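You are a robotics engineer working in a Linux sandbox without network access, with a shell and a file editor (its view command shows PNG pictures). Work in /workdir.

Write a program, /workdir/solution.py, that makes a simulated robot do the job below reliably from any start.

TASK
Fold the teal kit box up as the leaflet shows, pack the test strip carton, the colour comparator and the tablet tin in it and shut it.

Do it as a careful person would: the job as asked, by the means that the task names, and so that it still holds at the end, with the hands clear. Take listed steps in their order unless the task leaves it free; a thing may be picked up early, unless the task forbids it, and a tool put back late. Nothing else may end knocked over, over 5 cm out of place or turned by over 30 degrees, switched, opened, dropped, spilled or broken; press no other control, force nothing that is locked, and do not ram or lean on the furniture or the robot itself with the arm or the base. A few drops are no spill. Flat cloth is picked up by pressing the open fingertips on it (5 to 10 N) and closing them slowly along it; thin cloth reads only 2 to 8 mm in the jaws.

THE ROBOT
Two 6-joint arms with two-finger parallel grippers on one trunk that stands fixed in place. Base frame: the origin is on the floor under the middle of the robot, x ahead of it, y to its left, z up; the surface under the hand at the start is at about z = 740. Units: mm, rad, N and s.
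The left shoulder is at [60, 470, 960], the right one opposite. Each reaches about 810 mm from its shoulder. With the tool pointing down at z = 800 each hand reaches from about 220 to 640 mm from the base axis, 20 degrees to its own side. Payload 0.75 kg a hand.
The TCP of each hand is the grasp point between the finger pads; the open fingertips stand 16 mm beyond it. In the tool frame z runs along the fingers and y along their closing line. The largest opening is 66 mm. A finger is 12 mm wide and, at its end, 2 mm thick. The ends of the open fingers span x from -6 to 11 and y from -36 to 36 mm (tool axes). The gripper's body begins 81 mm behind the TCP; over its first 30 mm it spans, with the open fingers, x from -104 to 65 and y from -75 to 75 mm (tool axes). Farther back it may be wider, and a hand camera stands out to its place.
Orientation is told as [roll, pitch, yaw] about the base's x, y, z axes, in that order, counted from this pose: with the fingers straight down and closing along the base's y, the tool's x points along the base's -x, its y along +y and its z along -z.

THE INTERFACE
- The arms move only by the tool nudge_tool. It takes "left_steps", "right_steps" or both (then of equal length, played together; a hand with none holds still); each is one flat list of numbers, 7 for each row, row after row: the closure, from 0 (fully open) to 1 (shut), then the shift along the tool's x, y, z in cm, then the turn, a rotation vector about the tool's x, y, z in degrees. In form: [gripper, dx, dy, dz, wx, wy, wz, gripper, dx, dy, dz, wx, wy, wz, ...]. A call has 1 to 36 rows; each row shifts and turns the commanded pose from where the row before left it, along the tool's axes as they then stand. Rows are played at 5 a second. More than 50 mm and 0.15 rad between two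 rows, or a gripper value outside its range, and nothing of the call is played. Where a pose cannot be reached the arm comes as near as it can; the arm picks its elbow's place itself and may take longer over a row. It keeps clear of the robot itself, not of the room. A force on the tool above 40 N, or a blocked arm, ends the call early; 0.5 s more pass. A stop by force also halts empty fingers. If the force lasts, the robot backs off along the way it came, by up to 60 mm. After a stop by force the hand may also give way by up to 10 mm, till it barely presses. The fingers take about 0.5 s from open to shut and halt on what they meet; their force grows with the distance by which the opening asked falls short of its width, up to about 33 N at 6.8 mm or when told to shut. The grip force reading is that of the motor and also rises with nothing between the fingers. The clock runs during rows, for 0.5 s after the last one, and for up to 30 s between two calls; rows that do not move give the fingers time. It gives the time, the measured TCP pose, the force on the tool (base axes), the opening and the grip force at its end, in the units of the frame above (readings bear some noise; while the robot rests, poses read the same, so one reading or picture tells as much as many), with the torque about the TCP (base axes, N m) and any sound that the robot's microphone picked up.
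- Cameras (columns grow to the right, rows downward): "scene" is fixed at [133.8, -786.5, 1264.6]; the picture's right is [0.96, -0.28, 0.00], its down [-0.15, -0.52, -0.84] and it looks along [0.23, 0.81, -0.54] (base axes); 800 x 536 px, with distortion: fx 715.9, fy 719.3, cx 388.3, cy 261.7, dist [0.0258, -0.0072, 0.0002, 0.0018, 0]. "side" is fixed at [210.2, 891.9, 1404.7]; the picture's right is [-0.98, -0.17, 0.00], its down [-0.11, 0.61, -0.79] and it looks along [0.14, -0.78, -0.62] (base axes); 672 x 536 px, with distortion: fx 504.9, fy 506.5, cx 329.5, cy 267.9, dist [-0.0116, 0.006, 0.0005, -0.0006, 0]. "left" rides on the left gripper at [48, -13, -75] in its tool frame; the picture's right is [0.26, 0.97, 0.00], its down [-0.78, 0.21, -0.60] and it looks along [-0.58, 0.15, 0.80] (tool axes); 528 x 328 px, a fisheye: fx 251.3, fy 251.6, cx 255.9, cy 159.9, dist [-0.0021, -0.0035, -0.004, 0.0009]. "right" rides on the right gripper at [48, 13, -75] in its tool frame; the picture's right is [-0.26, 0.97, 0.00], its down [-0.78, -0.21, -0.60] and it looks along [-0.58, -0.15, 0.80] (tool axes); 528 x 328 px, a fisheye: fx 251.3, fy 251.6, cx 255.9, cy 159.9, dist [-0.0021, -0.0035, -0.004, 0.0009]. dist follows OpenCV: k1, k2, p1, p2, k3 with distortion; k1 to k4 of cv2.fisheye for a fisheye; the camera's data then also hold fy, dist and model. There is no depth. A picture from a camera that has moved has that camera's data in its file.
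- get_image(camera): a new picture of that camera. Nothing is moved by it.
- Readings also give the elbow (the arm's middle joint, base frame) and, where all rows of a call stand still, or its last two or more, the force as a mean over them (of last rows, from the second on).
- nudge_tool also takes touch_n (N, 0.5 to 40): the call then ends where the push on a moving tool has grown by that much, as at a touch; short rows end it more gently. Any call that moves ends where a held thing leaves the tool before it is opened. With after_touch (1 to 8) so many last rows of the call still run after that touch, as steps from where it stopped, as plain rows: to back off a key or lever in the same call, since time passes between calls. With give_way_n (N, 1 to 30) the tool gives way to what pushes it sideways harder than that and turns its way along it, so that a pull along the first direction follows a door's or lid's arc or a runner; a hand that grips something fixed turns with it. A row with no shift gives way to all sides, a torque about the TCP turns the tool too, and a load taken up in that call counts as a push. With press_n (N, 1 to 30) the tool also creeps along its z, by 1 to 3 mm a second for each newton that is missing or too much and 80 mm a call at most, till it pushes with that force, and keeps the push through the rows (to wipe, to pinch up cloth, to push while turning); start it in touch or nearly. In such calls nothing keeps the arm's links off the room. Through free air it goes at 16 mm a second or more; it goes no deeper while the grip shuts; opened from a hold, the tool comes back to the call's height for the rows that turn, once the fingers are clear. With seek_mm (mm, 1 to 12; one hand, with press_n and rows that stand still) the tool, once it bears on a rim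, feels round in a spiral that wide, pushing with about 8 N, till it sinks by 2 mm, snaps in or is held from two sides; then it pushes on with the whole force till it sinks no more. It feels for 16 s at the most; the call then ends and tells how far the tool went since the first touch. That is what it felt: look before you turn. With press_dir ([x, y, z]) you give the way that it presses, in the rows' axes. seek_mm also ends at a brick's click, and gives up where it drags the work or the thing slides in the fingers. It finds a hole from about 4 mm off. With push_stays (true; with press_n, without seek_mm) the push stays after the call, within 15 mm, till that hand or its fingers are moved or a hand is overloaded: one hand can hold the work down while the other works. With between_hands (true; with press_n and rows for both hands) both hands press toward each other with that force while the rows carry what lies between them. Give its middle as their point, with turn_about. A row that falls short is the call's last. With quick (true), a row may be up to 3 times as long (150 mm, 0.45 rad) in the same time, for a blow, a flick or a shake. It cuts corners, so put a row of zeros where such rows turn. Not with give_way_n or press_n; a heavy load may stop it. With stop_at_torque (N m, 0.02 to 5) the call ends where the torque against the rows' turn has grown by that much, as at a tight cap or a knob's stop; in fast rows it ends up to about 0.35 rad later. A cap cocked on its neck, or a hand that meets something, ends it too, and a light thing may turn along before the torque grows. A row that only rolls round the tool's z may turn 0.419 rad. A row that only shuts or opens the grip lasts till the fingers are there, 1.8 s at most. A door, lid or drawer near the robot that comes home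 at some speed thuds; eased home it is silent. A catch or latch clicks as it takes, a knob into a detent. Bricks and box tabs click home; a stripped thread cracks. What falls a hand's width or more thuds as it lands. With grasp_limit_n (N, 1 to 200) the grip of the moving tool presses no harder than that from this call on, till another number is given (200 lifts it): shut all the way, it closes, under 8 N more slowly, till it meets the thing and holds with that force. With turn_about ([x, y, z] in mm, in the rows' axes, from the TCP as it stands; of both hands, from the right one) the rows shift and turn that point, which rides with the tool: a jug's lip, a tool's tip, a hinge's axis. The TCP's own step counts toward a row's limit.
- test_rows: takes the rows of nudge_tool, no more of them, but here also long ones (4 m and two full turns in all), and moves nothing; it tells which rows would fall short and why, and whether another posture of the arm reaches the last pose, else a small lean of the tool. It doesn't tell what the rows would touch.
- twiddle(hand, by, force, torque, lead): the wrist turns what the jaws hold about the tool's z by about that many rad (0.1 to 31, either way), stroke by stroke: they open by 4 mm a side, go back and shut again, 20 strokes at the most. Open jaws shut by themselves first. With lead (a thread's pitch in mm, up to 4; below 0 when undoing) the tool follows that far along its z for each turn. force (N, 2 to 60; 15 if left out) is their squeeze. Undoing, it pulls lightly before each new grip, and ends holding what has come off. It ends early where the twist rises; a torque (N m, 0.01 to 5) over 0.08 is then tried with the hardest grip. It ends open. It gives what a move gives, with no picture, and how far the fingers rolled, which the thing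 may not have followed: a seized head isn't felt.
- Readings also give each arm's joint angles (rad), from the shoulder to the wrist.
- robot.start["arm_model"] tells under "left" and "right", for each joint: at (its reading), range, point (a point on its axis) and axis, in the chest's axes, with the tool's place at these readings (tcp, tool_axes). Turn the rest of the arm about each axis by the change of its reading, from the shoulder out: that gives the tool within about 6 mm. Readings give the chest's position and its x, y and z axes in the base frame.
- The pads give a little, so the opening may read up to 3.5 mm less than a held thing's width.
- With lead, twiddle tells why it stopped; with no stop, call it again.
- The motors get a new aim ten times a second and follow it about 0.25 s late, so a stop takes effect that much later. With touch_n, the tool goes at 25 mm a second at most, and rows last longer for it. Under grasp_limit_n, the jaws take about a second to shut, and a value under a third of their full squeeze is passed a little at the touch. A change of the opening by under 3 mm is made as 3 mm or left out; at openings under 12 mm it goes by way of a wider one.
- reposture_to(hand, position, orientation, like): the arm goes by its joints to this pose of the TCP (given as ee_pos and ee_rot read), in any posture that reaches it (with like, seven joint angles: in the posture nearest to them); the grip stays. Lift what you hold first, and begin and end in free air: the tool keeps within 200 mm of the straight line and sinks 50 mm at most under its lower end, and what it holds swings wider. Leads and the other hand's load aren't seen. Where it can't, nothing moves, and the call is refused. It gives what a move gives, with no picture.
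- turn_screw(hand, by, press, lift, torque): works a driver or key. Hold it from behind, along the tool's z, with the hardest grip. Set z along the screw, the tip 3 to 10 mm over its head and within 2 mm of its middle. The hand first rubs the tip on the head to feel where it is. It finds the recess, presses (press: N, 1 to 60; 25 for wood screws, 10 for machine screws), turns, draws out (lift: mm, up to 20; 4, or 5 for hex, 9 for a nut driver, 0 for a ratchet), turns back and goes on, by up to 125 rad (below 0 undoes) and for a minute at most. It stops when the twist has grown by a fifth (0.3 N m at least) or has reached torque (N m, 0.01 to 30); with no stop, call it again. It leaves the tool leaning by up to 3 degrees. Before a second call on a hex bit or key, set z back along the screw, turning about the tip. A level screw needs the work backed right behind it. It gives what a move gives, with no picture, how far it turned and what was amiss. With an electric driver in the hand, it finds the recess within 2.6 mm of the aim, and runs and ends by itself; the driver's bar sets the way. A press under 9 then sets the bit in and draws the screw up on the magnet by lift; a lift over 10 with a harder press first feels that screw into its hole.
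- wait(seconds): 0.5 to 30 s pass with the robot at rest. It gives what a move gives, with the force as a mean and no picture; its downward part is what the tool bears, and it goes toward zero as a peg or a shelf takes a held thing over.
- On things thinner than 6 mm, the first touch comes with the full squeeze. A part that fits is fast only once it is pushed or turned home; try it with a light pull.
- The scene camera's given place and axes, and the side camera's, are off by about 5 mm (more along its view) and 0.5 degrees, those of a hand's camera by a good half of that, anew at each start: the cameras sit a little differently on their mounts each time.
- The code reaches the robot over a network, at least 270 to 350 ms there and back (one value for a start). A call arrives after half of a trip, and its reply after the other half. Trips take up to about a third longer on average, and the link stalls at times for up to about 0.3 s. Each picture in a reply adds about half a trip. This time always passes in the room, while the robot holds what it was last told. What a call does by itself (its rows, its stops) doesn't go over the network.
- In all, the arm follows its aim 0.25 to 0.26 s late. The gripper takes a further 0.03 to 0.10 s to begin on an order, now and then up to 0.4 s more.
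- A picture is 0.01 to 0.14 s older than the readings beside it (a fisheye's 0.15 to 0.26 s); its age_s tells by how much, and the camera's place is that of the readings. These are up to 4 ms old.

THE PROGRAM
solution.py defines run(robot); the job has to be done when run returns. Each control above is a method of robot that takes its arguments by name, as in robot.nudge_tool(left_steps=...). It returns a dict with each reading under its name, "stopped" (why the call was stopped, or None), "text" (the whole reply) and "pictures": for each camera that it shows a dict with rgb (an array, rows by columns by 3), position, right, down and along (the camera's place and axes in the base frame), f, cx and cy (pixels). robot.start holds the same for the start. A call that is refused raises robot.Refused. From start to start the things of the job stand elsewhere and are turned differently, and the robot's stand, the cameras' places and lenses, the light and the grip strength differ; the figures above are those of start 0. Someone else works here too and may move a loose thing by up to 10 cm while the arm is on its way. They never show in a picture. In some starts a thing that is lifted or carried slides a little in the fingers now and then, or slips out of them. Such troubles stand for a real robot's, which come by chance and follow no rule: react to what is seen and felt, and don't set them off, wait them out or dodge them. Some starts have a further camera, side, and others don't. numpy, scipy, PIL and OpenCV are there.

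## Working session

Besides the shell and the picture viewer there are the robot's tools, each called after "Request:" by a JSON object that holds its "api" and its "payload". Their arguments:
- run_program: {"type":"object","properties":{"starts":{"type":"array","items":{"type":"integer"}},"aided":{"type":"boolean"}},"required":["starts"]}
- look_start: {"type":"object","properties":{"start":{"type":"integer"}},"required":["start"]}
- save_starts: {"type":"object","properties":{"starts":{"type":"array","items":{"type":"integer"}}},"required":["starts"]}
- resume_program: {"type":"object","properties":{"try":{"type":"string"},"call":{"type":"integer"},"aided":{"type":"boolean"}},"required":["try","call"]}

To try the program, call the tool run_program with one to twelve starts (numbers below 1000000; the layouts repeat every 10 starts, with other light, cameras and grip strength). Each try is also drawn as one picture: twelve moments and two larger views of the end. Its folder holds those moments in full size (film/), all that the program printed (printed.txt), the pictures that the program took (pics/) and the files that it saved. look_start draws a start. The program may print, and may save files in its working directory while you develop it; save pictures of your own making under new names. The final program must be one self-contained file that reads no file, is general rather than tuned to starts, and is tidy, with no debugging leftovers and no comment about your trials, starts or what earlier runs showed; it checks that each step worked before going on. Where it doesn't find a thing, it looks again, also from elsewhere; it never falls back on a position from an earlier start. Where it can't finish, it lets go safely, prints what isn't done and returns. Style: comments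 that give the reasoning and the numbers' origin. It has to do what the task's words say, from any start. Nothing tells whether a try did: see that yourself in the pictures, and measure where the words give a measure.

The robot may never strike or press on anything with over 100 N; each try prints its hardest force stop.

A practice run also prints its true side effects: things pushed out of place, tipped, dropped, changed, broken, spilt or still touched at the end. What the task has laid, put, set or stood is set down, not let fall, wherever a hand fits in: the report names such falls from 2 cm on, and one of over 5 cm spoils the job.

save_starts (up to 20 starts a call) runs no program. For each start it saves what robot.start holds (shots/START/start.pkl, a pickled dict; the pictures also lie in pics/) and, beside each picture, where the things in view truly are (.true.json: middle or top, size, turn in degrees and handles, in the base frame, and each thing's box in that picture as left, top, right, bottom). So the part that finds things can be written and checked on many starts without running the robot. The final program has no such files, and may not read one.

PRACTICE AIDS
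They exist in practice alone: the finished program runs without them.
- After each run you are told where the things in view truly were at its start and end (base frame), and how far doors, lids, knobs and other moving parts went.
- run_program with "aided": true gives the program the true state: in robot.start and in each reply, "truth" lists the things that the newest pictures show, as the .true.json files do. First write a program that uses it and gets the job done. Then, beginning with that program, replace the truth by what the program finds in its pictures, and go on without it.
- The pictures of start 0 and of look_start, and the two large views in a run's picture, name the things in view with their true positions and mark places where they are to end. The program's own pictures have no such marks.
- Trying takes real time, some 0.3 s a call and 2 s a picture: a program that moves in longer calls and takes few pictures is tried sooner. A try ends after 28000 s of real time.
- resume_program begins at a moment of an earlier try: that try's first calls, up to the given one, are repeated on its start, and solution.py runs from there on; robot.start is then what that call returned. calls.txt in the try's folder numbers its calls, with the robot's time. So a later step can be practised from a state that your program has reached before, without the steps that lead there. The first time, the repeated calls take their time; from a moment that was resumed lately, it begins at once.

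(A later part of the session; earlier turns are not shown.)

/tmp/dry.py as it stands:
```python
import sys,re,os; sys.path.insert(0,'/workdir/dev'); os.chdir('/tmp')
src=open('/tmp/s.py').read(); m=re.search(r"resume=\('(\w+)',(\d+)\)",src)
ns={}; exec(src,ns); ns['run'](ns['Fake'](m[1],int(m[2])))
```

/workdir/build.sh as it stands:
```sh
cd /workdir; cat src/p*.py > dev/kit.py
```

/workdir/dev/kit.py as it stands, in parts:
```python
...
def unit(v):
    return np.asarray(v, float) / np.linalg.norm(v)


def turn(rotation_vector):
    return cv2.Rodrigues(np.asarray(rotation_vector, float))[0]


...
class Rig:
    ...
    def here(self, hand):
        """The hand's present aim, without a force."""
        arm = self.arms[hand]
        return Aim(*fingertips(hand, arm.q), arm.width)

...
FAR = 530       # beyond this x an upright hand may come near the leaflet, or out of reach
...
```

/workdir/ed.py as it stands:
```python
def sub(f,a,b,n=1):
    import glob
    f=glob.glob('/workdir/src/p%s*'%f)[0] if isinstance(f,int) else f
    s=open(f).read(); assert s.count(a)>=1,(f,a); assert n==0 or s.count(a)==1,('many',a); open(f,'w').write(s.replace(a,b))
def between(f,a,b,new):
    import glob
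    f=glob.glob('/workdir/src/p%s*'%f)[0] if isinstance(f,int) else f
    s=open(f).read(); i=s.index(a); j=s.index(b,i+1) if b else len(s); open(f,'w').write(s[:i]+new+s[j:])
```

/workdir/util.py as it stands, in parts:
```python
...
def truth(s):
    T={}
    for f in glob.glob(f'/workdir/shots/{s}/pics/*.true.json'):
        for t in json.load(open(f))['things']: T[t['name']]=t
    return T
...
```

```bash
cd /workdir && cat src/p6_items.py src/p7_main.py
```

```text
# Where each item goes in the box, with its long side across the box. That leaves room for the
# fingers between the items and the walls, and for the wings and the flap along the walls.
SLOTS = {CARTON: (35, -26), COMPARATOR: (35, 33), TIN: (-54, 0)}
WHOLE_TABLE = (200, 700, -640, 680)
FAR = 530       # beyond this x an upright hand may come near the leaflet, or out of reach


def footprint(name, pose):
    """Points on the outline of an item."""
    around = np.arange(45, 405, 15)
    outline = np.c_[cos(around), sin(around), 0 * around]
    if name != TIN:
        outline = np.sign(outline[::6])     # the four corners
    return outline * SIZE[name] / 2 @ turn(pose[2] * Z).T + [pose[0], pose[1], TABLE]


def easier(hand, aim):
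    """The aim, or the same turned half round the vertical, whichever keeps the last joint farther from its stop."""
    return min(aim, aim.but(axes=turn(np.pi * Z) @ aim.axes), key=lambda aim: abs(aim.joints(hand)[5]))


class Packer(Folder):
    """Moves the three items."""

    def look_inside(self):
        """Two pictures of the box's whole floor; from the perches, the fingers hide it."""
        self.move({'left': self.perch('left', 380, 330).but(swing=True)})
        views, axes = [], self.box.axes @ DOWN
        for point in (self.box.at(-50, -25, 155), self.box.at(-60, 0, 125)):
            views += self.look_from({'right': Aim(point, upright('right', point, axes) @ axes, OPEN)})
        return views

    def search_items(self, names):
        """Each hand looks over its end of the table, in bands that overlap by half."""
        views = self.overview()
        for x, y in ((450, 230), (350, 305), (450, 380), (350, 455), (450, 530)):
            views += self.look_from({hand: self.perch(hand, x, y * side) for hand, side in SIDE.items()})
        if self.stands():
            views += self.look_inside()
        for name in names:
            self.items[name] = find_item(name, views, WHOLE_TABLE)

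    def grips(self, hand, name, pose, goal):
        """The aims at which the hand takes an item across its width, and sets it down at the goal."""
        here, there = np.r_[pose[:2], self.floor(pose) + 4], np.r_[goal[:2], self.floor(goal) + 4]
        yaw = goal[2] if name == TIN else pose[2]
        take = easier(hand, Aim(here, turn(Z * yaw) @ DOWN, OPEN))
        # The gripper's housing stands out by 104 mm along the tool's -x. Leaning takes it back from the leaflet.
        if here[0] > FAR and take.axes[:, 0] @ unit([700, 50, here[2]] - here) < -.2:
            take.axes = take.axes @ turn(Y * np.radians(-20))
        take.axes = upright(hand, here + Z * 30, take.axes) @ take.axes
        put = easier(hand, Aim(there, turn(Z * (goal[2] - yaw)) @ take.axes, 0))
        put.axes = upright(hand, there, put.axes) @ put.axes
        return take, put

    def floor(self, pose):
        """The level on which an item lies there: the table, or the box's base."""
        x, y, _ = self.in_box_frame(np.r_[pose[:2], TABLE])
        return TABLE + 2 * HALF_CARD * (abs(x) < BASE_X and abs(y) < BASE_Y)

    def close_look(self, hand, name, pose, grip):
        """Two pictures with the fingertips 100 mm over an item, so that glare spoils one of them at most."""
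        hover = grip.but(grip.axes[:, 0] * 12, back=115, width=OPEN)
        aside = grip.axes[:, 1] * np.sign(grip.axes[:, 1] @ (shoulder(hand) - grip.tip)) * 70
        views = self.look_from({hand: hover.but(aside + Z * 25)}) + self.look_from({hand: hover})
        return find_item(name, views, (pose[0] - 60, pose[0] + 60, pose[1] - 60, pose[1] + 60), self.floor(pose))

    def move_item(self, name, goal):
        """Takes an item to the goal. If that goes wrong while it is held, it is taken back rather than let fall."""
        hand, pose = self.close_in(name, goal)
        take, put = self.grips(hand, name, pose, goal)
        way = self.way(take.but(width=0), put)
        self.pick_up(hand, name, pose, take)
        try:
            self.move({hand: [take.but(Z * 10, width=0, step=8), *way]}, 20, trim=True)
            self.check_unmoved()
            self.set_down(name, put)
        except Setback:
            if self.carrying and self.has_grip(name):
                reached = np.argmin([np.linalg.norm((aim.tip - self.here(hand).tip)[:2]) for aim in way])
                self.move({hand: way[reached::-1]}, 20, trim=True)
                self.set_down(name, take.but(width=0))
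            raise
        self.items[name] = self.close_look(hand, name, goal, put)
        self.move({hand: self.here(hand).but(Z * 110 + unit(shoulder(hand) - put.tip) * 40)})

    def close_in(self, name, goal):
        """Brings the nearer hand over an item and follows it until two looks agree. Gives the hand and the pose."""
        pose, self.items[name] = self.items[name], None
        hand, other = ('left', 'right') if pose[1] > self.box.pose[1] + 40 else ('right', 'left')
        self.move({hand: self.perch(hand, 400, SIDE[hand] * np.clip(abs(pose[1]), 120, 540)).but(swing=True),
                   other: self.perch(other, 380, 330 * SIDE[other]).but(swing=True)})
        for _ in range(4):
            before, pose = pose, self.close_look(hand, name, pose, self.grips(hand, name, pose, goal)[0])
            if pose is None:
                raise Setback(f'the {name} is no longer where it was')
            if np.linalg.norm((pose - before)[:2]) < 5 and abs(wrap(pose[2] - before[2], np.pi)) < .1:
                break
        return hand, pose

    def pick_up(self, hand, name, pose, take):
        self.move({hand: [take.but(back=30)] * 3}, 15, trim=True)
        # The tin's rim is faint in the hand's shadow.
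        if likeness(name, self.view(hand), pose, self.floor(pose)) < (.1 if name == TIN else .5):
            raise Setback(f'the {name} has been moved')
        self.move({hand: take}, 8, trim=True)
        # 15 N holds the items, which weigh under 1 N, and does not crush the carton.
        self.move({hand: [take.but(width=0)] * 7}, grasp_limit_n=15)
        self.carrying = hand
        if not self.has_grip(name):
            raise Setback(f'the {name} is not between the fingers')

    def has_grip(self, name):
        """The pads give, so the opening reads up to 3.5 mm less than the item's width."""
        return -7 < self.width(self.carrying) - SIZE[name][1] < 4

    def set_down(self, name, put):
        hand = self.carrying
        if not self.has_grip(name):
            raise Setback(f'the {name} has slipped out')
        self.move({hand: put.but(Z * 8)}, 10, trim=True)
        self.move({hand: [put, put.but(force=-3 * Z), put.but(force=-3 * Z)]}, 4)
        self.carrying = None
        loose = put.but(width=min(OPEN, SIZE[name][1] + 12))
        self.move({hand: [put, *[loose] * 3, loose.but(back=30), loose.but(back=80, step=25)]}, 8, grasp_limit_n=200)

    def way(self, take, put):
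        """The aims of the lowest way between two places: 35 mm up, over the other items, or 20 mm over the card."""
        card = self.box.place(EDGE_POINTS[:, 0].astype(int), EDGE_POINTS[:, 2:5])

        def route(*corners):
            line = np.concatenate([corners[:1], *(np.linspace(a, b, 2 + int(np.linalg.norm(b - a) / 20))[1:]
                                                  for a, b in zip(corners, corners[1:]))])
            heights = [card[np.linalg.norm((card - point)[:, :2], axis=1) < 70, 2].max(initial=TABLE + 15) + 20 - TABLE
                       for point in line]
            # Rising all the way up to the highest point and sinking after it keeps the way smooth.
            rising, sinking = np.maximum.accumulate(heights), np.maximum.accumulate(heights[::-1])[::-1]
            return line + np.outer(np.minimum(rising, sinking), Z)

        turning, beside_lid = np.r_[min(take.tip[0], 440), take.tip[1:]], self.box.at(-150, 60, 4)
        points = min(route(turning, put.tip), route(turning, beside_lid, put.tip),
                     key=lambda line: 10 * line[:, 2].max() + len(line))
        # The item is turned while the hand moves in from the leaflet, joint by joint, which cannot wind the wrist up.
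        return [take.but(points[0] - turning, swing=True),
                *(put.but(tip=point, swing=not k) for k, point in enumerate(points))]

    def in_the_way(self, name):
        """The blank and the hands that fold it need y from -250 to 390. A far item is fetched, to be held upright."""
        pose = self.items[name]
        corners = footprint(name, pose)
        return pose[0] > FAR or (corners[:, 1].max() > -250 and corners[:, 1].min() < 390)

    def set_aside(self, name):
        pose = self.items[name]
        others = [other[:2] for key, other in self.items.items() if key != name and other is not None]
        rows = (450,) if pose[1] > self.box.pose[1] + 40 else (-320, -420)
        spots = [np.array(spot) for spot in itertools.product(range(330, 511, 20), rows)]
        self.move_item(name, np.r_[min(spots, key=lambda spot: np.linalg.norm(spot - pose[:2]) + sum(
            20 * max(0, 115 - np.linalg.norm(spot - other)) for other in others)), 0])

    def in_box_frame(self, points):
        return (points - self.box.origin) @ self.box.axes

    def is_inside(self, name):
        """It lies in the box, and leaves the wings and the flap their way down along the walls."""
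        if self.items[name] is None:
            return False
        outline = self.in_box_frame(footprint(name, self.items[name]))[:, :2]
        return (outline > (-92, -67)).all() and (outline < (92, 73)).all()

    def is_packed(self, name):
        """It also keeps to its slot, within the room that is left for the fingers beside the next item."""
        outline = self.in_box_frame(footprint(name, self.items[name]))[:, :2]
        room = np.divide(SIZE[name][:2], 2) + 10 + 2 * self.tries
        return self.is_inside(name) and (np.abs(outline - SLOTS[name]) < room).all()

    def pack(self, name):
        """An item that has come to lie in the box is taken up again, once the fingers fit in beside it."""
        pose, goal = self.items[name], np.r_[self.box.at(*SLOTS[name], 0)[:2], self.box.pose[2]]
        across = turn(Z * (goal[2] if name == TIN else pose[2])) @ Y
        for inward in (across, -across) if self.floor(pose) > TABLE else ():
            # Level with the walls' top, the back of an open finger is 50 mm from the middle.
            x, y, _ = self.in_box_frame(np.r_[pose[:2], TABLE] - 50 * inward)
            if abs(x) > 100 or abs(y) > 75:
                return self.draw_inward(name, inward)
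        self.move_item(name, goal)

    def draw_inward(self, name, inward):
        """The hand opens on an item's top: one fingertip drags the item, while the other finger holds the wall back."""
        hand, pose = self.close_in(name, np.r_[self.items[name][:2], self.box.pose[2]])
        edge = np.r_[pose[:2], self.floor(pose) + SIZE[name][2]] - inward * (SIZE[name][1] / 2 - 8)
        axes = tool_axes(-Z - .25 * inward, inward)
        axes = upright(hand, edge + Z * 50, axes) @ axes
        shut, opened = (Aim(edge + inward * width, axes, width, finger=1) for width in (0, 28))
        if abs(shut.joints(hand)[5]) > np.pi / 2:
            shut, opened = shut.flipped(), opened.flipped()
        self.reach_for(hand, shut, near=45)
        self.move({hand: [shut, shut.but(force=-4 * Z), opened.but(force=-4 * Z), opened, opened.but(Z * 10),
                          opened.but(Z * 90, back=20, step=25)]}, 4)
        self.items[name] = None


# At this x, y and yaw both arms reach every fold, and their grippers clear the robot's stand.
WORK_POSE = (365, -2, -5)
# Turned so, the box takes an item from the lid's side without its being lifted over the raised lid.
PACKING_POSE = (360, -5, -45)
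# The angles that the creases spring back to, at 0.6 of those at which they were held.
PRISED, RAISED, CREASED, UNROLLED = (dict(zip(STRIP, angles))
                                     for angles in ((1, 7, 8), (37, 10, 10), (22, 62, 10), (52, 50, 62)))
LOCKED = {'near side': 89, 'far side': 89, 'front wall': 90, 'wall top': 84, 'inner wall': 96}
LID_OPEN = {'back wall': 39, 'lid': 0}


class Job(Packer):
    """The steps in the leaflet's order, each made until the pictures show that it has worked.

    The least angle asked of a fold is the one at which the next step can take hold of it, or get past it.
    """

    def step(self, what, done, make, *outcomes, before=None, most=5):
        """Makes a step until it is done. After each try, the box is measured for the outcomes that it may have had."""
        self.tries = 0
        for tries in itertools.count():
            if done():
                return
            if tries == most:
                raise Unfinished(f'could not {what}')
            try:
                if before:
                    before()
                self.tries = tries
                make()
                self.release()
            except Setback:
                self.let_go()
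            self.survey(*outcomes)

    def let_go(self):
        """Opens each hand a little, draws it back along its fingers and lifts it."""
        self.holding, self.carrying = {}, None
        for hand in SIDE:
            loose = self.here(hand).but(width=min(OPEN, self.width(hand) + 20))
            if loose.tip[2] < TABLE + 220:
                with contextlib.suppress(Setback, self.robot.Refused):      # after a stop the robot backs off by itself
                    self.move({hand: [loose] * 3 + [loose.but(back=70), loose.but(Z * 60, back=70)]}, 12,
                              grasp_limit_n=200)
            self.arms[hand].bias = np.zeros(6)      # it may have been learnt against an obstacle

    def item_step(self, what, name, done, make, *outcomes, before=None):
        """An item that is not where it was last seen is searched for first."""
        def find():
            if self.items[name] is None:
                self.search_items([name])
            if before and pending():
                before(name)

        def pending():
            return self.items[name] is not None and not done(name)

        self.step(f'{what} the {name}', lambda: self.items[name] is not None and done(name),
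                  lambda: pending() and make(name), *outcomes, before=find, most=7)

    def place_step(self, *pose, slack=1):
        """The second and later tries are allowed more slack, since the box need only be within reach."""
        make = self.shift_box if self.stands() else self.slide_blank
        self.step('bring the box within reach', lambda: self.lies_at(*pose, slack + self.tries / 2),
                  lambda: make(*pose), most=7)

    def box_step(self, what, done, make, *outcomes, pose=WORK_POSE, slack=2, most=5):
        self.step(what, done, make, *outcomes, before=lambda: self.place_step(*pose, slack=slack), most=most)

    def fold_step(self, name, least, make, outcome, **options):
        """Pictures give an angle within a few degrees, so each further try is allowed one degree less."""
        self.box_step(f'fold the {name}', lambda: self.box.angles[name] > least - self.tries, lambda: make(name),
                      outcome, **options)

    def clear_table(self):
        self.search_items(SIZE)
        for name in SIZE:
            self.item_step('set aside', name, lambda name: not self.in_the_way(name), self.set_aside)

    def fold_sides(self):
        # The near side needs table under the finger, and room for the wrist before the robot's stand.
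        # The far side needs the right arm well bent.
        farther, nearer = (max(412, (self.table_edge or 265) + 177), -2, -8), (340, -25, -8)
        for name, pose in (('near side', farther), ('far side', nearer)):
            self.fold_step(name, 11, self.prise_side, {name: 22}, pose=pose, slack=1)
            self.fold_step(name, 70, self.fold_side, {name: 80}, pose=pose)

    def fold_ears(self):
        for name in ('far front ear', 'near front ear', 'far back ear', 'near back ear'):
            self.fold_step(name, 75, self.fold_ear, {name: 90}, slack=1.5)

    def fold_front(self):
        def locked():       # a wall that stands through press after press is locked, even if a click went unheard
            return self.stands() and self.pressed and (self.clicks > 1 or self.tries > 6)

        self.box_step('lift the front wall', lambda: self.strip_end() > 10 - self.tries, self.prise_strip, PRISED,
                      slack=1.5)
        self.box_step('raise the front wall', lambda: self.box.angles['front wall'] > 25, self.raise_strip, RAISED)
        self.box_step('crease the front wall', lambda: self.creased and self.bend() > 45, self.crease_strip, CREASED)
        self.box_step('lock the front wall', locked, lambda: self.press_tabs() if self.stands() else self.roll_strip(),
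                      LOCKED, UNROLLED, most=9)
        self.box = self.box.folded(LOCKED)

    def fold_lid(self):
        self.box_step('raise the back wall', lambda: self.box.angles['back wall'] > 30, self.raise_back_wall, LID_OPEN,
                      slack=1)
        for name in ('near wing', 'far wing'):
            self.fold_step(name, 84, self.fold_wing, {panel: self.box.angles[panel] for panel in LID_OPEN} | {name: 88})
        self.fold_step('flap', 50, self.fold_flap, LID_OPEN | {'flap': 65})

    def beyond_lid(self, name):
        return self.items[name] is not None and self.items[name][1] > self.box.pose[1] + 170

    def make_room(self, name):
        """Turns the lid out of an item's way, or draws the box away from an item that lies against its outside."""
        pose, (x, y, yaw) = self.items[name], self.box.pose
        outline = self.in_box_frame(footprint(name, pose))[:, :2]
        if self.beyond_lid(name):
            self.place_step(*PACKING_POSE, slack=2)
        # A finger needs 33 mm between the item and a wall.
        elif self.floor(pose) == TABLE and (np.abs(outline) < (BASE_X + 33, BASE_Y + 33)).all(1).any():
            self.place_step(*((x, y) + 40 * unit((x, y) - pose[:2])), np.degrees(yaw))

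    def pack_items(self):
        for _ in range(3):
            for name in sorted(SLOTS, key=self.beyond_lid):
                self.item_step('pack', name, self.is_packed, self.pack, LID_OPEN, before=self.make_room)
            # A later item, or the hand that brought it, may have shifted an earlier one.
            views, (x, y, _) = self.look_inside(), self.box.pose
            for name in SLOTS:
                self.items[name] = find_item(name, views, (x - 120, x + 120, y - 110, y + 110), TABLE + 2 * HALF_CARD)
            if all(map(self.is_inside, SLOTS)):
                return
        raise Unfinished('could not pack the items')

    def shut(self):
        def lowered():      # the pictures tell the sum of these two angles better than either
            return self.box.angles['back wall'] + self.box.angles['lid']

        def prepare():
            if lowered() < 160:
                self.fold_lid()
            self.place_step(*WORK_POSE)

        tucked = {'near wing': 88, 'far wing': 88, 'flap': 88}
        # The lid is shut, or has sprung back from part of the way, or from all of it.
        outcomes = [{'back wall': wall, 'lid': lid} | tucked for wall, lid in ((90, 90), (42, 20), (54, 54))]
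        self.step('shut the lid', lambda: lowered() > 175 and self.box.angles['flap'] > 45,
                  lambda: self.shut_lid() if lowered() < 160 else self.press_lid(), *outcomes, before=prepare)


def run(robot):
    job = Job(robot)
    stages = [('find the blank', job.calibrate), ('clear room for it', job.clear_table),
              ('fold the sides', job.fold_sides), ('fold the ears', job.fold_ears),
              ('fold the front wall', job.fold_front), ('fold the lid', job.fold_lid),
              ('pack the items', job.pack_items), ('shut the box', job.shut)]
    for done, (_, stage) in enumerate(stages):
        try:
            stage()
        except (Setback, Unfinished, robot.Refused) as trouble:
            job.let_go()
            print(f"Not done: {', '.join(what for what, _ in stages[done:])} ({trouble}).")
            return
```

```bash
cd /workdir && cat fuzz.py && cat dry.py | head -120
```

```text
import sys; A=sys.argv[1:]; sys.argv=['']
exec(open('/workdir/dry.py').read().split("seen=collections")[0])
_sb=Dry.shift_box
def sb(s,x,y,yaw):
    o=s.box; _sb(s,x,y,yaw)
    for n,p in s.real.items():
        l=(np.r_[p[:2],TABLE]-o.origin)@o.axes
        if abs(l[0])<100 and abs(l[1])<80: s.real[n]=np.r_[s.box.at(*l)[:2],p[2]+s.box.pose[2]-o.pose[2]]
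Dry.shift_box=sb
def jolt(j):
    for n,p in j.items.items():
        while True:
            q=p+np.r_[rng.uniform(-95,95,2),rng.uniform(-3,3)]
            if 225<q[0]<600 and not -170<q[1]<350 and np.hypot(*(q-p)[:2])<100: break
        j.items[n]=j.real[n]=q
    return ' '.join(I(p*[1,1,57]) for p in j.items.values())
rng=np.random.default_rng(int(A[0])); seen=collections.defaultdict(list); start=util.load(0)
def layout():
    while True:
        b=Box([rng.uniform(320,470),rng.uniform(-125,105),np.radians(rng.uniform(-38,38))]); card=b.place(EDGE_POINTS[:,0].astype(int),EDGE_POINTS[:,2:5])
        P={CARTON:[rng.uniform(270,650),rng.uniform(-540,-150)],TIN:[rng.uniform(270,650),rng.uniform(-540,-150)],COMPARATOR:[rng.uniform(270,650),rng.uniform(230,590)]}
        if rng.random()<.2: P[CARTON],P[COMPARATOR]=P[COMPARATOR],P[CARTON]
        elif rng.random()<.2: P[TIN]=[rng.uniform(270,650),rng.uniform(230,590)]
        if card[:,0].max()<640 and card[:,0].min()>170 and all(np.linalg.norm(card[:,:2]-p,axis=1).min()>65 for p in P.values()) and all(np.linalg.norm(np.subtract(p,q))>105 for p,q in itertools.combinations(P.values(),2)):
            return {'teal kit box':dict(centre=b.pose[:2],yaw=np.degrees(b.pose[2])),**{n:dict(centre=p,yaw=rng.uniform(-180,180)) for n,p in P.items()}}
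for st in range(int(A[1])):
    f=Fake(start); j=Dry(f); f.job=j; j.T=layout(); j.edge=240; d=' '.join(I([*t['centre'],t['yaw']]) for t in j.T.values())
    try:
        j.calibrate(); j.clear_table(); j.place_step(412,-2,-8); j.box=Box([365,-2,-.09],dict.fromkeys(list(PANELS)[1:7],88)|LOCKED|LID_OPEN|{'near wing':87,'far wing':87,'flap':63}); f.warn=[]; d=jolt(j); j.pack_items()
    except Exception as e: print('EXC',repr(e),d)
    W=[w for w in dict.fromkeys(f.warn) if not w.startswith(('release','reach_for')) and not (w.count('=')==1 and 'easel' in w and float(w.split('=')[1])>-30)]
    if W: print(d,'::',' | '.join(W)[:200])
import sys,os; sys.path.insert(0,'/workdir/dev'); sys.path.insert(0,'/workdir'); os.chdir('/tmp')
from shim import *
import util, collections
class Dry(Job):
    def view(s,c): return None
    def overview(s): s.robot.transit=True; v=super().overview(); s.robot.transit=False; return v
    def calibrate(s):
        t=s.T['teal kit box']; s.box=Box([*t['centre'][:2],np.radians(t['yaw'])]); s.table_edge=s.edge; s.overview()
        s.real={n:np.array([*s.T[n]['centre'][:2],np.radians(s.T[n]['yaw'])]) for n in SIZE}
    def survey(s,*o): s.box=s.box.folded(o[0] if o else {}); s.overview()
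    def check_unmoved(s): pass
    def trim(s,*h): pass
    clicks=property(lambda s:2,lambda s,v:None)
    def shift_box(s,x,y,yaw): super().shift_box(x,y,yaw); s.box=Box([x,y,np.radians(yaw)],s.box.angles)
    def search_items(s,names):
        for y in (280,410,540): s.look_from({h:s.perch(h,400,y*sd) for h,sd in SIDE.items()})
        s.items.update({n:s.real[n] for n in names})
    def close_look(s,hand,name,pose,grip):
        kit.find_item=lambda *a,**k:pose
        s.real[name]=pose; return super().close_look(hand,name,pose,grip)
    def has_grip(s,n): return True
    def look_inside(s):
        kit.find_item=lambda n,*a,**k:s.real[n]; s.robot.transit=True; v=super().look_inside(); s.robot.transit=False; return v
    def width(s,h): return 2 if sys._getframe(1).f_code.co_name=='pinch' else 8.5 if s.reading[h+'_grip_width']<1 and sys._getframe(1).f_code.co_name!='release' else s.reading[h+'_grip_width']
    def slide_blank(s,x,y,yaw): super().slide_blank(x,y,yaw); s.box=Box([x,y,np.radians(yaw)],s.box.angles)
    def move(s,paths,*a,**k):
        p=list(paths.values())[0]; p=p if isinstance(p,list) else [p]
        if sys._getframe(1).f_code.co_name in('reach_for',) and p[0].swing:
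            s.robot.transit=True; super().move(paths); s.robot.transit=False; return
        super().move(paths,*a,**k)
kit.likeness=lambda *a:1
seen=collections.defaultdict(list)
for st in map(int,sys.argv[1:]):
    f=Fake(util.load(st)); j=Dry(f); f.job=j; j.T=util.truth(st); j.edge=240
    for stage in (j.calibrate,j.clear_table,j.fold_sides,j.fold_ears,j.fold_front,j.fold_lid,j.pack_items,j.shut): stage()
    for w in dict.fromkeys(f.warn): seen[w].append(st)
for w,l in seen.items(): print(w,l)
```

```bash
cd /workdir && python3 - <<'E'
import util
for st in range(10):
    T=util.truth(st)
    print(st,{n:[round(v) for v in t['centre'][:2]] for n,t in T.items() if 'centre' in t})
E
python3 fuzz.py 5 60 | head -20
```

```text
0 {'teal kit box': [334, 2], 'test strip carton': [312, -346], 'colour comparator': [425, 517], 'tablet tin': [423, -353], 'teal kit box lid': [395, 204], 'teal kit box back wall': [365, 106], 'teal kit box left lid wing': [284, 242], 'teal kit box right lid wing': [509, 173], 'teal kit box lid flap': [424, 298], 'teal kit box left back ear': [243, 143], 'teal kit box right back ear': [487, 68], 'teal kit box wall top': [293, -130], 'teal kit box inner wall': [284, -158], 'teal kit box front wall': [302, -101], 'teal kit box left side': [211, 40]}
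1 {'teal kit box': [410, -64], 'test strip carton': [358, -438], 'colour comparator': [447, 292], 'tablet tin': [485, -324], 'teal kit box lid': [303, 119], 'teal kit box back wall': [355, 30], 'teal kit box right lid wing': [402, 181], 'teal kit box right back ear': [466, 94], 'teal kit box left lid wing': [200, 62], 'teal kit box lid flap': [253, 203], 'teal kit box left back ear': [245, -36], 'teal kit box right side': [520, 1], 'teal kit box left side': [299, -129], 'teal kit box left front ear': [354, -221], 'teal kit box inner wall': [495, -208]}
2 {'teal kit box': [346, -6], 'test strip carton': [358, -247], 'colour comparator': [433, 404], 'tablet tin': [469, -274], 'teal kit box inner wall': [360, -173], 'teal kit box wall top': [358, -144], 'teal kit box front wall': [355, -114], 'teal kit box back wall': [337, 102], 'teal kit box lid': [328, 204], 'teal kit box left front ear': [227, -124], 'teal kit box right front ear': [483, -103], 'teal kit box left back ear': [209, 90], 'teal kit box right back ear': [465, 112], 'teal kit box left lid wing': [211, 198], 'teal kit box right lid wing': [445, 218]}
3 {'teal kit box': [451, 79], 'test strip carton': [594, -320], 'colour comparator': [417, 489], 'tablet tin': [535, -223], 'teal kit box back wall': [430, 185], 'teal kit box left front ear': [347, -52], 'teal kit box lid': [410, 286], 'teal kit box inner wall': [484, -85], 'teal kit box left back ear': [305, 159], 'teal kit box wall top': [479, -57], 'teal kit box left lid wing': [294, 266], 'teal kit box front wall': [473, -27], 'teal kit box right back ear': [556, 210], 'teal kit box left side': [326, 54], 'teal kit box right lid wing': [524, 312]}
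4 {'teal kit box': [376, -28], 'test strip carton': [318, -272], 'colour comparator': [326, 389], 'tablet tin': [527, -296], 'teal kit box inner wall': [359, -194], 'teal kit box wall top': [362, -165], 'teal kit box front wall': [365, -135], 'teal kit box back wall': [387, 80], 'teal kit box left back ear': [259, 92], 'teal kit box right front ear': [493, -147], 'teal kit box lid': [397, 183], 'teal kit box left lid wing': [280, 198], 'teal kit box left front ear': [238, -122], 'teal kit box left side': [248, -15], 'teal kit box right back ear': [514, 67]}
5 {'teal kit box': [428, 2], 'test strip carton': [418, -370], 'colour comparator': [411, 429], 'tablet tin': [570, -250], 'teal kit box lid': [348, 197], 'teal kit box left lid wing': [238, 156], 'teal kit box back wall': [387, 102], 'teal kit box left back ear': [269, 53], 'teal kit box left front ear': [351, -146], 'teal kit box lid flap': [311, 289], 'teal kit box right lid wing': [456, 245], 'teal kit box left side': [310, -47], 'teal kit box right back ear': [506, 150], 'teal kit box front wall': [470, -98], 'teal kit box wall top': [481, -126]}
6 {'teal kit box': [410, 38], 'test strip carton': [412, -226], 'colour comparator': [421, 496], 'tablet tin': [292, -171], 'teal kit box lid': [377, 247], 'teal kit box left lid wing': [261, 232], 'teal kit box back wall': [393, 145], 'teal kit box left front ear': [300, -88], 'teal kit box lid flap': [362, 344], 'teal kit box left back ear': [267, 125], 'teal kit box right lid wing': [493, 268], 'teal kit box left side': [283, 18], 'teal kit box right back ear': [520, 164], 'teal kit box front wall': [426, -69], 'teal kit box wall top': [431, -98]}
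7 {'teal kit box': [390, -102], 'test strip carton': [604, -270], 'colour comparator': [507, 349], 'tablet tin': [379, -441], 'teal kit box inner wall': [366, -268], 'teal kit box wall top': [370, -239], 'teal kit box front wall': [374, -209], 'teal kit box back wall': [405, 5], 'teal kit box left back ear': [278, 23], 'teal kit box left lid wing': [304, 127], 'teal kit box lid': [420, 107], 'teal kit box right front ear': [501, -227], 'teal kit box left front ear': [248, -190], 'teal kit box left side': [263, -84], 'teal kit box lid flap': [434, 205]}
8 {'teal kit box': [429, -91], 'test strip carton': [409, -470], 'colour comparator': [606, 281], 'tablet tin': [365, -339], 'teal kit box left back ear': [304, 20], 'teal kit box back wall': [432, 18], 'teal kit box left lid wing': [317, 126], 'teal kit box lid': [434, 121], 'teal kit box left side': [301, -88], 'teal kit box inner wall': [426, -258], 'teal kit box wall top': [426, -229], 'teal kit box lid flap': [436, 219], 'teal kit box left front ear': [299, -195], 'teal kit box front wall': [427, -199], 'teal kit box right back ear': [560, 14]}
9 {'teal kit box': [438, -37], 'test strip carton': [481, -373], 'colour comparator': [329, 403], 'tablet tin': [360, -394], 'teal kit box left back ear': [326, 86], 'teal kit box left lid wing': [350, 191], 'teal kit box left side': [311, -20], 'teal kit box back wall': [453, 70], 'teal kit box lid': [466, 172], 'teal kit box left front ear': [298, -127], 'teal kit box inner wall': [417, -203], 'teal kit box lid flap': [479, 270], 'teal kit box wall top': [420, -174], 'teal kit box right back ear': [579, 53], 'teal kit box front wall': [424, -144]}
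527,504,-45 457,-498,-52 258,-274,50 :: pick_up:1448 r body=3.59 | pick_up:1450 r body=3.59
254,-260,-277 430,-284,207 569,418,-11 :: pick_up:1444 r body=10.59 | pick_up:1448 r body=0.00 | pick_up:1450 r body=2.46
564,-338,127 565,536,27 405,548,-54 :: move_item:1417 l j5=0.20
553,-343,3 238,-486,90 538,494,125 :: pick_up:1448 r body=0.00 | pick_up:1450 r body=0.00 | move_item:1417 r body=0.00
254,-292,25 529,437,0 341,525,236 :: pick_up:1448 r body=3.11 | pick_up:1450 r body=3.11 | move_item:1417 r body=4.93
376,-512,193 517,-399,-84 264,587,-17 :: pick_up:1448 l body=11.07 | pick_up:1450 l body=11.07
266,-282,98 457,514,152 317,405,127 :: pick_up:1448 r body=6.02 | pick_up:1450 r body=11.15
```

```bash
cd /workdir && cp -r src /tmp/src_before && python3 - <<'E'
from ed import *
sub(6,"""FAR = 530       # beyond this x an upright hand may come near the leaflet, or out of reach
""","""FAR = 530       # beyond this x an upright hand may come near the leaflet, or out of reach
NEAR = 280      # and short of this one, near the robot's stand
""")
sub(6,"""        # The gripper's housing stands out by 104 mm along the tool's -x. Leaning takes it back from the leaflet.
        if here[0] > FAR and take.axes[:, 0] @ unit([700, 50, here[2]] - here) < -.2:
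            take.axes = take.axes @ turn(Y * np.radians(-20))
""","""        # The gripper's housing stands out by 104 mm along the tool's -x. Leaning takes it back from an obstacle.
        by_leaflet = here[0] > FAR and take.axes[:, 0] @ unit([700, 50, here[2]] - here) < -.2
        if by_leaflet or (here[0] < NEAR and take.axes[0, 0] > .1):
            take.axes = take.axes @ turn(Y * np.radians(-20))
""")
E
sh build.sh; python3 fuzz.py 5 60 | head -20; python3 fuzz.py 6 100 | head -30
```

```text
527,504,-45 457,-498,-52 258,-274,50 :: pick_up:1450 r body=3.59 | pick_up:1452 r body=3.59
254,-260,-277 430,-284,207 569,418,-11 :: pick_up:1446 r body=10.59 | pick_up:1450 r body=0.00 | pick_up:1452 r body=2.46
564,-338,127 565,536,27 405,548,-54 :: move_item:1419 l j5=0.20
553,-343,3 238,-486,90 538,494,125 :: pick_up:1450 r body=0.00 | pick_up:1452 r body=0.00 | move_item:1419 r body=0.00
254,-292,25 529,437,0 341,525,236 :: pick_up:1450 r body=3.11 | pick_up:1452 r body=3.11 | move_item:1419 r body=4.93
376,-512,193 517,-399,-84 264,587,-17 :: pick_up:1450 l body=11.07 | pick_up:1452 l body=11.07
266,-282,98 457,514,152 317,405,127 :: move_item:1419 r body=1.96
Still running in the background as job /tmp/bash_jobs.1000/3e83194a0060 (pid 10073).
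```

```bash
cd /workdir && kill -- -$(cat /tmp/bash_jobs.1000/3e83194a0060/pid); cat /tmp/bash_jobs.1000/3e83194a0060/stdout | tail -8; grep -n "body" -n dev/*.py | grep -v kit.py | head -20; sed -n 1,80p dev/shim.py
```

```text
527,504,-45 457,-498,-52 258,-274,50 :: pick_up:1450 r body=3.59 | pick_up:1452 r body=3.59
254,-260,-277 430,-284,207 569,418,-11 :: pick_up:1446 r body=10.59 | pick_up:1450 r body=0.00 | pick_up:1452 r body=2.46
564,-338,127 565,536,27 405,548,-54 :: move_item:1419 l j5=0.20
553,-343,3 238,-486,90 538,494,125 :: pick_up:1450 r body=0.00 | pick_up:1452 r body=0.00 | move_item:1419 r body=0.00
254,-292,25 529,437,0 341,525,236 :: pick_up:1450 r body=3.11 | pick_up:1452 r body=3.11 | move_item:1419 r body=4.93
376,-512,193 517,-399,-84 264,587,-17 :: pick_up:1450 l body=11.07 | pick_up:1452 l body=11.07
266,-282,98 457,514,152 317,405,127 :: move_item:1419 r body=1.96
dev/mot.py:78:        rows={h:[] for h in paths}; leg=[]; worst=dict(reach=0,gap=999,j5=9,lim=9,body=999,table=999)
dev/mot.py:99:                C=np.concatenate([cloud(h,s.command(h),max(s.st[h]['w'],0)) for h in paths]); worst['body']=min(worst['body'],np.hypot(np.maximum(C[:,0]-180,0),np.maximum(C[:,2]-835,0)).min())
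dev/mot.py:117:        warn=' '.join(f'!{k}={worst[k]:.2f}' for k,bad in (('reach',worst['reach']>596),('gap',worst['gap']<20),('j5',worst['j5']<.2),('lim',worst['lim']<.03),('body',worst['body']<12),('table',worst['table']<15)) if bad)
dev/shim.py:75:        rows={h:np.reshape(k[h+'_steps'],(-1,7)) for h in SIDE if h+'_steps' in k}; W=dict(reach=0,gap=999,j5=9,lim=9,body=999,table=999,easel=999,card=999,jump=0)
dev/shim.py:83:                c=C[h]; W['body']=min(W['body'],np.hypot(np.maximum(c[:,0]-180,0),np.maximum(c[:,2]-835,0)).min())
dev/shim.py:91:        bad=' '.join(f'{k}={W[k]:.2f}' for k,b in (('reach',W['reach']>598),('gap',W['gap']<20),('j5',W['j5']<.2),('lim',W['lim']<.03),('body',W['body']<12),('table',W['table']<15),('easel',W['easel']<10),('card',W['card']<15),('jump',W['jump']>.4)) if b)
"""dev only: logging, records, checkpoints"""
import pickle, os, sys, time, zlib
import kit
from kit import *
from scipy.spatial import cKDTree
np.set_printoptions(precision=1,suppress=True,linewidth=200)
LOG=open('log.txt','w')
def log(*a): print(*a,file=LOG,flush=True)
AB={'near side':'LS','far side':'RS','near front ear':'LFE','far front ear':'RFE','near back ear':'LBE','far back ear':'RBE','front wall':'FW','wall top':'WT','inner wall':'IW','back wall':'BW','lid':'LID','near wing':'LW','far wing':'RW','flap':'FL'}
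TN={'left side':'near side','right side':'far side','left front ear':'near front ear','right front ear':'far front ear','left back ear':'near back ear','right back ear':'far back ear','left lid wing':'near wing','right lid wing':'far wing','lid flap':'flap'}
def _box(x,y,z,n=4): return np.array([[a,b,c] for a in np.linspace(*x,n) for b in np.linspace(*y,n) for c in np.linspace(*z,n)])
def cloud(h,q,w):
    p,R=forward(h,q); wr=p-R[:,2]*200; el=shoulder(h)+turn(-SIDE[h]*q[0]*Z)@turn((q[1]+CRANK)*Y)@Z*UPPER_ARM; P=[]
    for sg in (-1,1):
        for z in np.linspace(16,-45,9):
            u=(16-z)/61; P+=[[x,sg*(w/2+y),z] for x in (-6-18*u,0,6+22*u) for y in (0,2+20*u)]
        P+=list(_box((-20,20),(sg*w/2,sg*(w/2+40)),(-60,-81),3))
    P=np.r_[P,_box((-22,30),(-68,68),(-81,-111),6),_box((-25,30),(-30,30),(-111,-200),5),_box((-106,-55),(-22,22),(-100,-140)),_box((40,64),(-13*SIDE[h]-11,-13*SIDE[h]+11),(-68,-92),3)]
    P=P@R.T+p; d=unit(el-wr); a=unit(np.cross(d,Z)); b=np.cross(d,a)
    return np.r_[P,[wr+d*t+28*(a*np.cos(f)+b*np.sin(f)) for t in np.arange(-20,300,20) for f in np.arange(8)*np.pi/4]]
I=lambda v:','.join(str(int(round(x))) for x in v)
class Shim:
    verbose=True; check=False; sliding=False
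    def setup(s,resume=None):
        s.n=0; s.T={}; s.A={}; s.shown={}; s.pics=[]; s.marks={}; s.t0=time.process_time()
        if resume:
            run,n=resume; st=pickle.loads(pickle.load(open(f'/workdir/runs/{run}/marks.pkl','rb'))[n]); vars(s).update(st); s.pics=[]; s.marks={}
        s.truth(s.robot.start); return s
    def truth(s,r):
        for t in r.get('truth',[]):
            k=t['name'].replace('teal kit box ',''); k=TN.get(k,k); o=s.T.get(k); s.T[k]=t
            if o and k in('teal kit box',*SIZE):
                d=np.subtract(t['centre'],o['centre']); busy=s.holding or s.carrying or min(fingertips(h,a.q)[0][2] for h,a in s.arms.items())<775
                if np.linalg.norm(d)>12 and not busy and s.n-o.get('n',0)<3 and not(k=='teal kit box' and s.sliding): log(s.n,'  MOVED',k,I(d),'to',I(t['centre']),round(t['yaw']))
            t['n']=s.n
            if k in AB: s.A[k]=t['now']
    def tpose(s):
        t=s.T.get('teal kit box'); return None if t is None else np.array([*t['centre'][:2],np.radians(t['yaw'])])
    def changes(s):
        out=[]
        for k,v in s.A.items():
            if abs(v-s.shown.get(k,0))>=2: s.shown[k]=v; out.append(f'{AB[k]}={v:.0f}')
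        for k in ('teal kit box',CARTON,TIN,COMPARATOR):
            if k in s.T:
                t=s.T[k]; b=np.array([*t['centre'],t['yaw'],t['tilt']])
                if np.abs(b-s.shown.get(k,0)).max()>2.5: s.shown[k]=b; out.append(f"{k.split()[-1][:4]}=[{I(b)}]")
        return ' '.join(out)
    def call(s,control,**a):
        r=super().call(control,**a); s.n+=1; s.truth(r)
        if r.get('stopped'): log(s.n,'  STOP',r['stopped'][:100])
        for k in r:
            if k=='heard' or 'out of reach' in k: log(s.n,'  NOTE',k,str(r[k])[:100])
        return r
    def view(s,camera):
        v=super().view(camera); s.pics.append(dict(n=s.n,camera=camera,picture=v.picture,A=dict(s.A),T=dict(s.T),cal=s.calibration.copy(),box=s.box and (s.box.pose,s.box.angles))); v.n=s.n; s.lastv=v; return v
    def move(s,paths,*a,**k):
        f=sys._getframe(1); tag=f'{f.f_code.co_name}:{f.f_lineno}'; s.trace={h:[] for h in SIDE}
        try: super().move(paths,*a,**k)
        finally:
            h=next((h for h in paths if h not in s.holding),list(paths)[0]); c=s.changes()
            if s.box and s.verbose and (c or s.verbose>1):
                arm=s.arms[h]; B=s.box.axes; p=fingertips(h,arm.read_joints(s.reading)+arm.offsets)[0]; aim=paths[h][-1] if isinstance(paths[h],list) else paths[h]
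                log(s.n,tag,f"{h[0]} p={I(B.T@(p-s.box.origin))} e={I(B.T@(p-aim.tip))} w={s.width(h):.0f}",c)
    def mark(s,tag=''):
        s.marks[s.n]=pickle.dumps({k:v for k,v in vars(s).items() if k not in('robot','pics','marks','lastv')}); log(s.n,'MARK',tag,f"t={s.reading['time_s']:.0f}")
    def save(s):
        pickle.dump(s.marks,open('marks.pkl','wb')); pickle.dump(dict(pics=s.pics,mounts=s.mounts,cal=s.calibration),open('pics.pkl','wb')); log('cpu',round(time.process_time()-s.t0),'calls',s.n)
class Fake:
    """stands in for the robot: the arms go where they are told; reports clearances"""
    def __init__(s,start):
        s.start=start; s.r={k:v for k,v in start.items() if k!='pictures'}; s.r['stopped']=None; s.warn=[]
        s.pose={h:(np.array(start[h+'_ee_pos'],float),Rotation.from_euler('xyz',start[h+'_ee_rot']).as_matrix()@DOWN) for h in SIDE}; s.w={h:66 for h in SIDE}; s.job=None; s.q={}
    def wait(s,**k): return s.r
    def nudge_tool(s,**k):
        rows={h:np.reshape(k[h+'_steps'],(-1,7)) for h in SIDE if h+'_steps' in k}; W=dict(reach=0,gap=999,j5=9,lim=9,body=999,table=999,easel=999,card=999,jump=0)
        for i in range(len(next(iter(rows.values())))):
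            for h,r in rows.items():
                p,R=s.pose[h]; p,R=s.pose[h]=(p+R@r[i,1:4]*10,R@turn(np.radians(r[i,4:]))); s.w[h]=66*(1-r[i,0]); q=inverse(h,p,R)
                W['jump']=max(W['jump'],np.abs(q-s.q.get(h,q)).max()); s.q[h]=q
                W['reach']=max(W['reach'],np.linalg.norm(p-R[:,2]*200-shoulder(h))); W['j5']=min(W['j5'],q[4]); W['lim']=min(W['lim'],(q-LOWEST).min(),(HIGHEST-q).min())
```

```bash
cd /workdir && cp /tmp/src_before/*.py src/ && sh build.sh && cp dev/kit.py solution.py && python3 -c "import ast;ast.parse(open('solution.py').read())" && md5sum solution.py
```

```text
dfee48135e011442421b3ba595afdb54  solution.py
```

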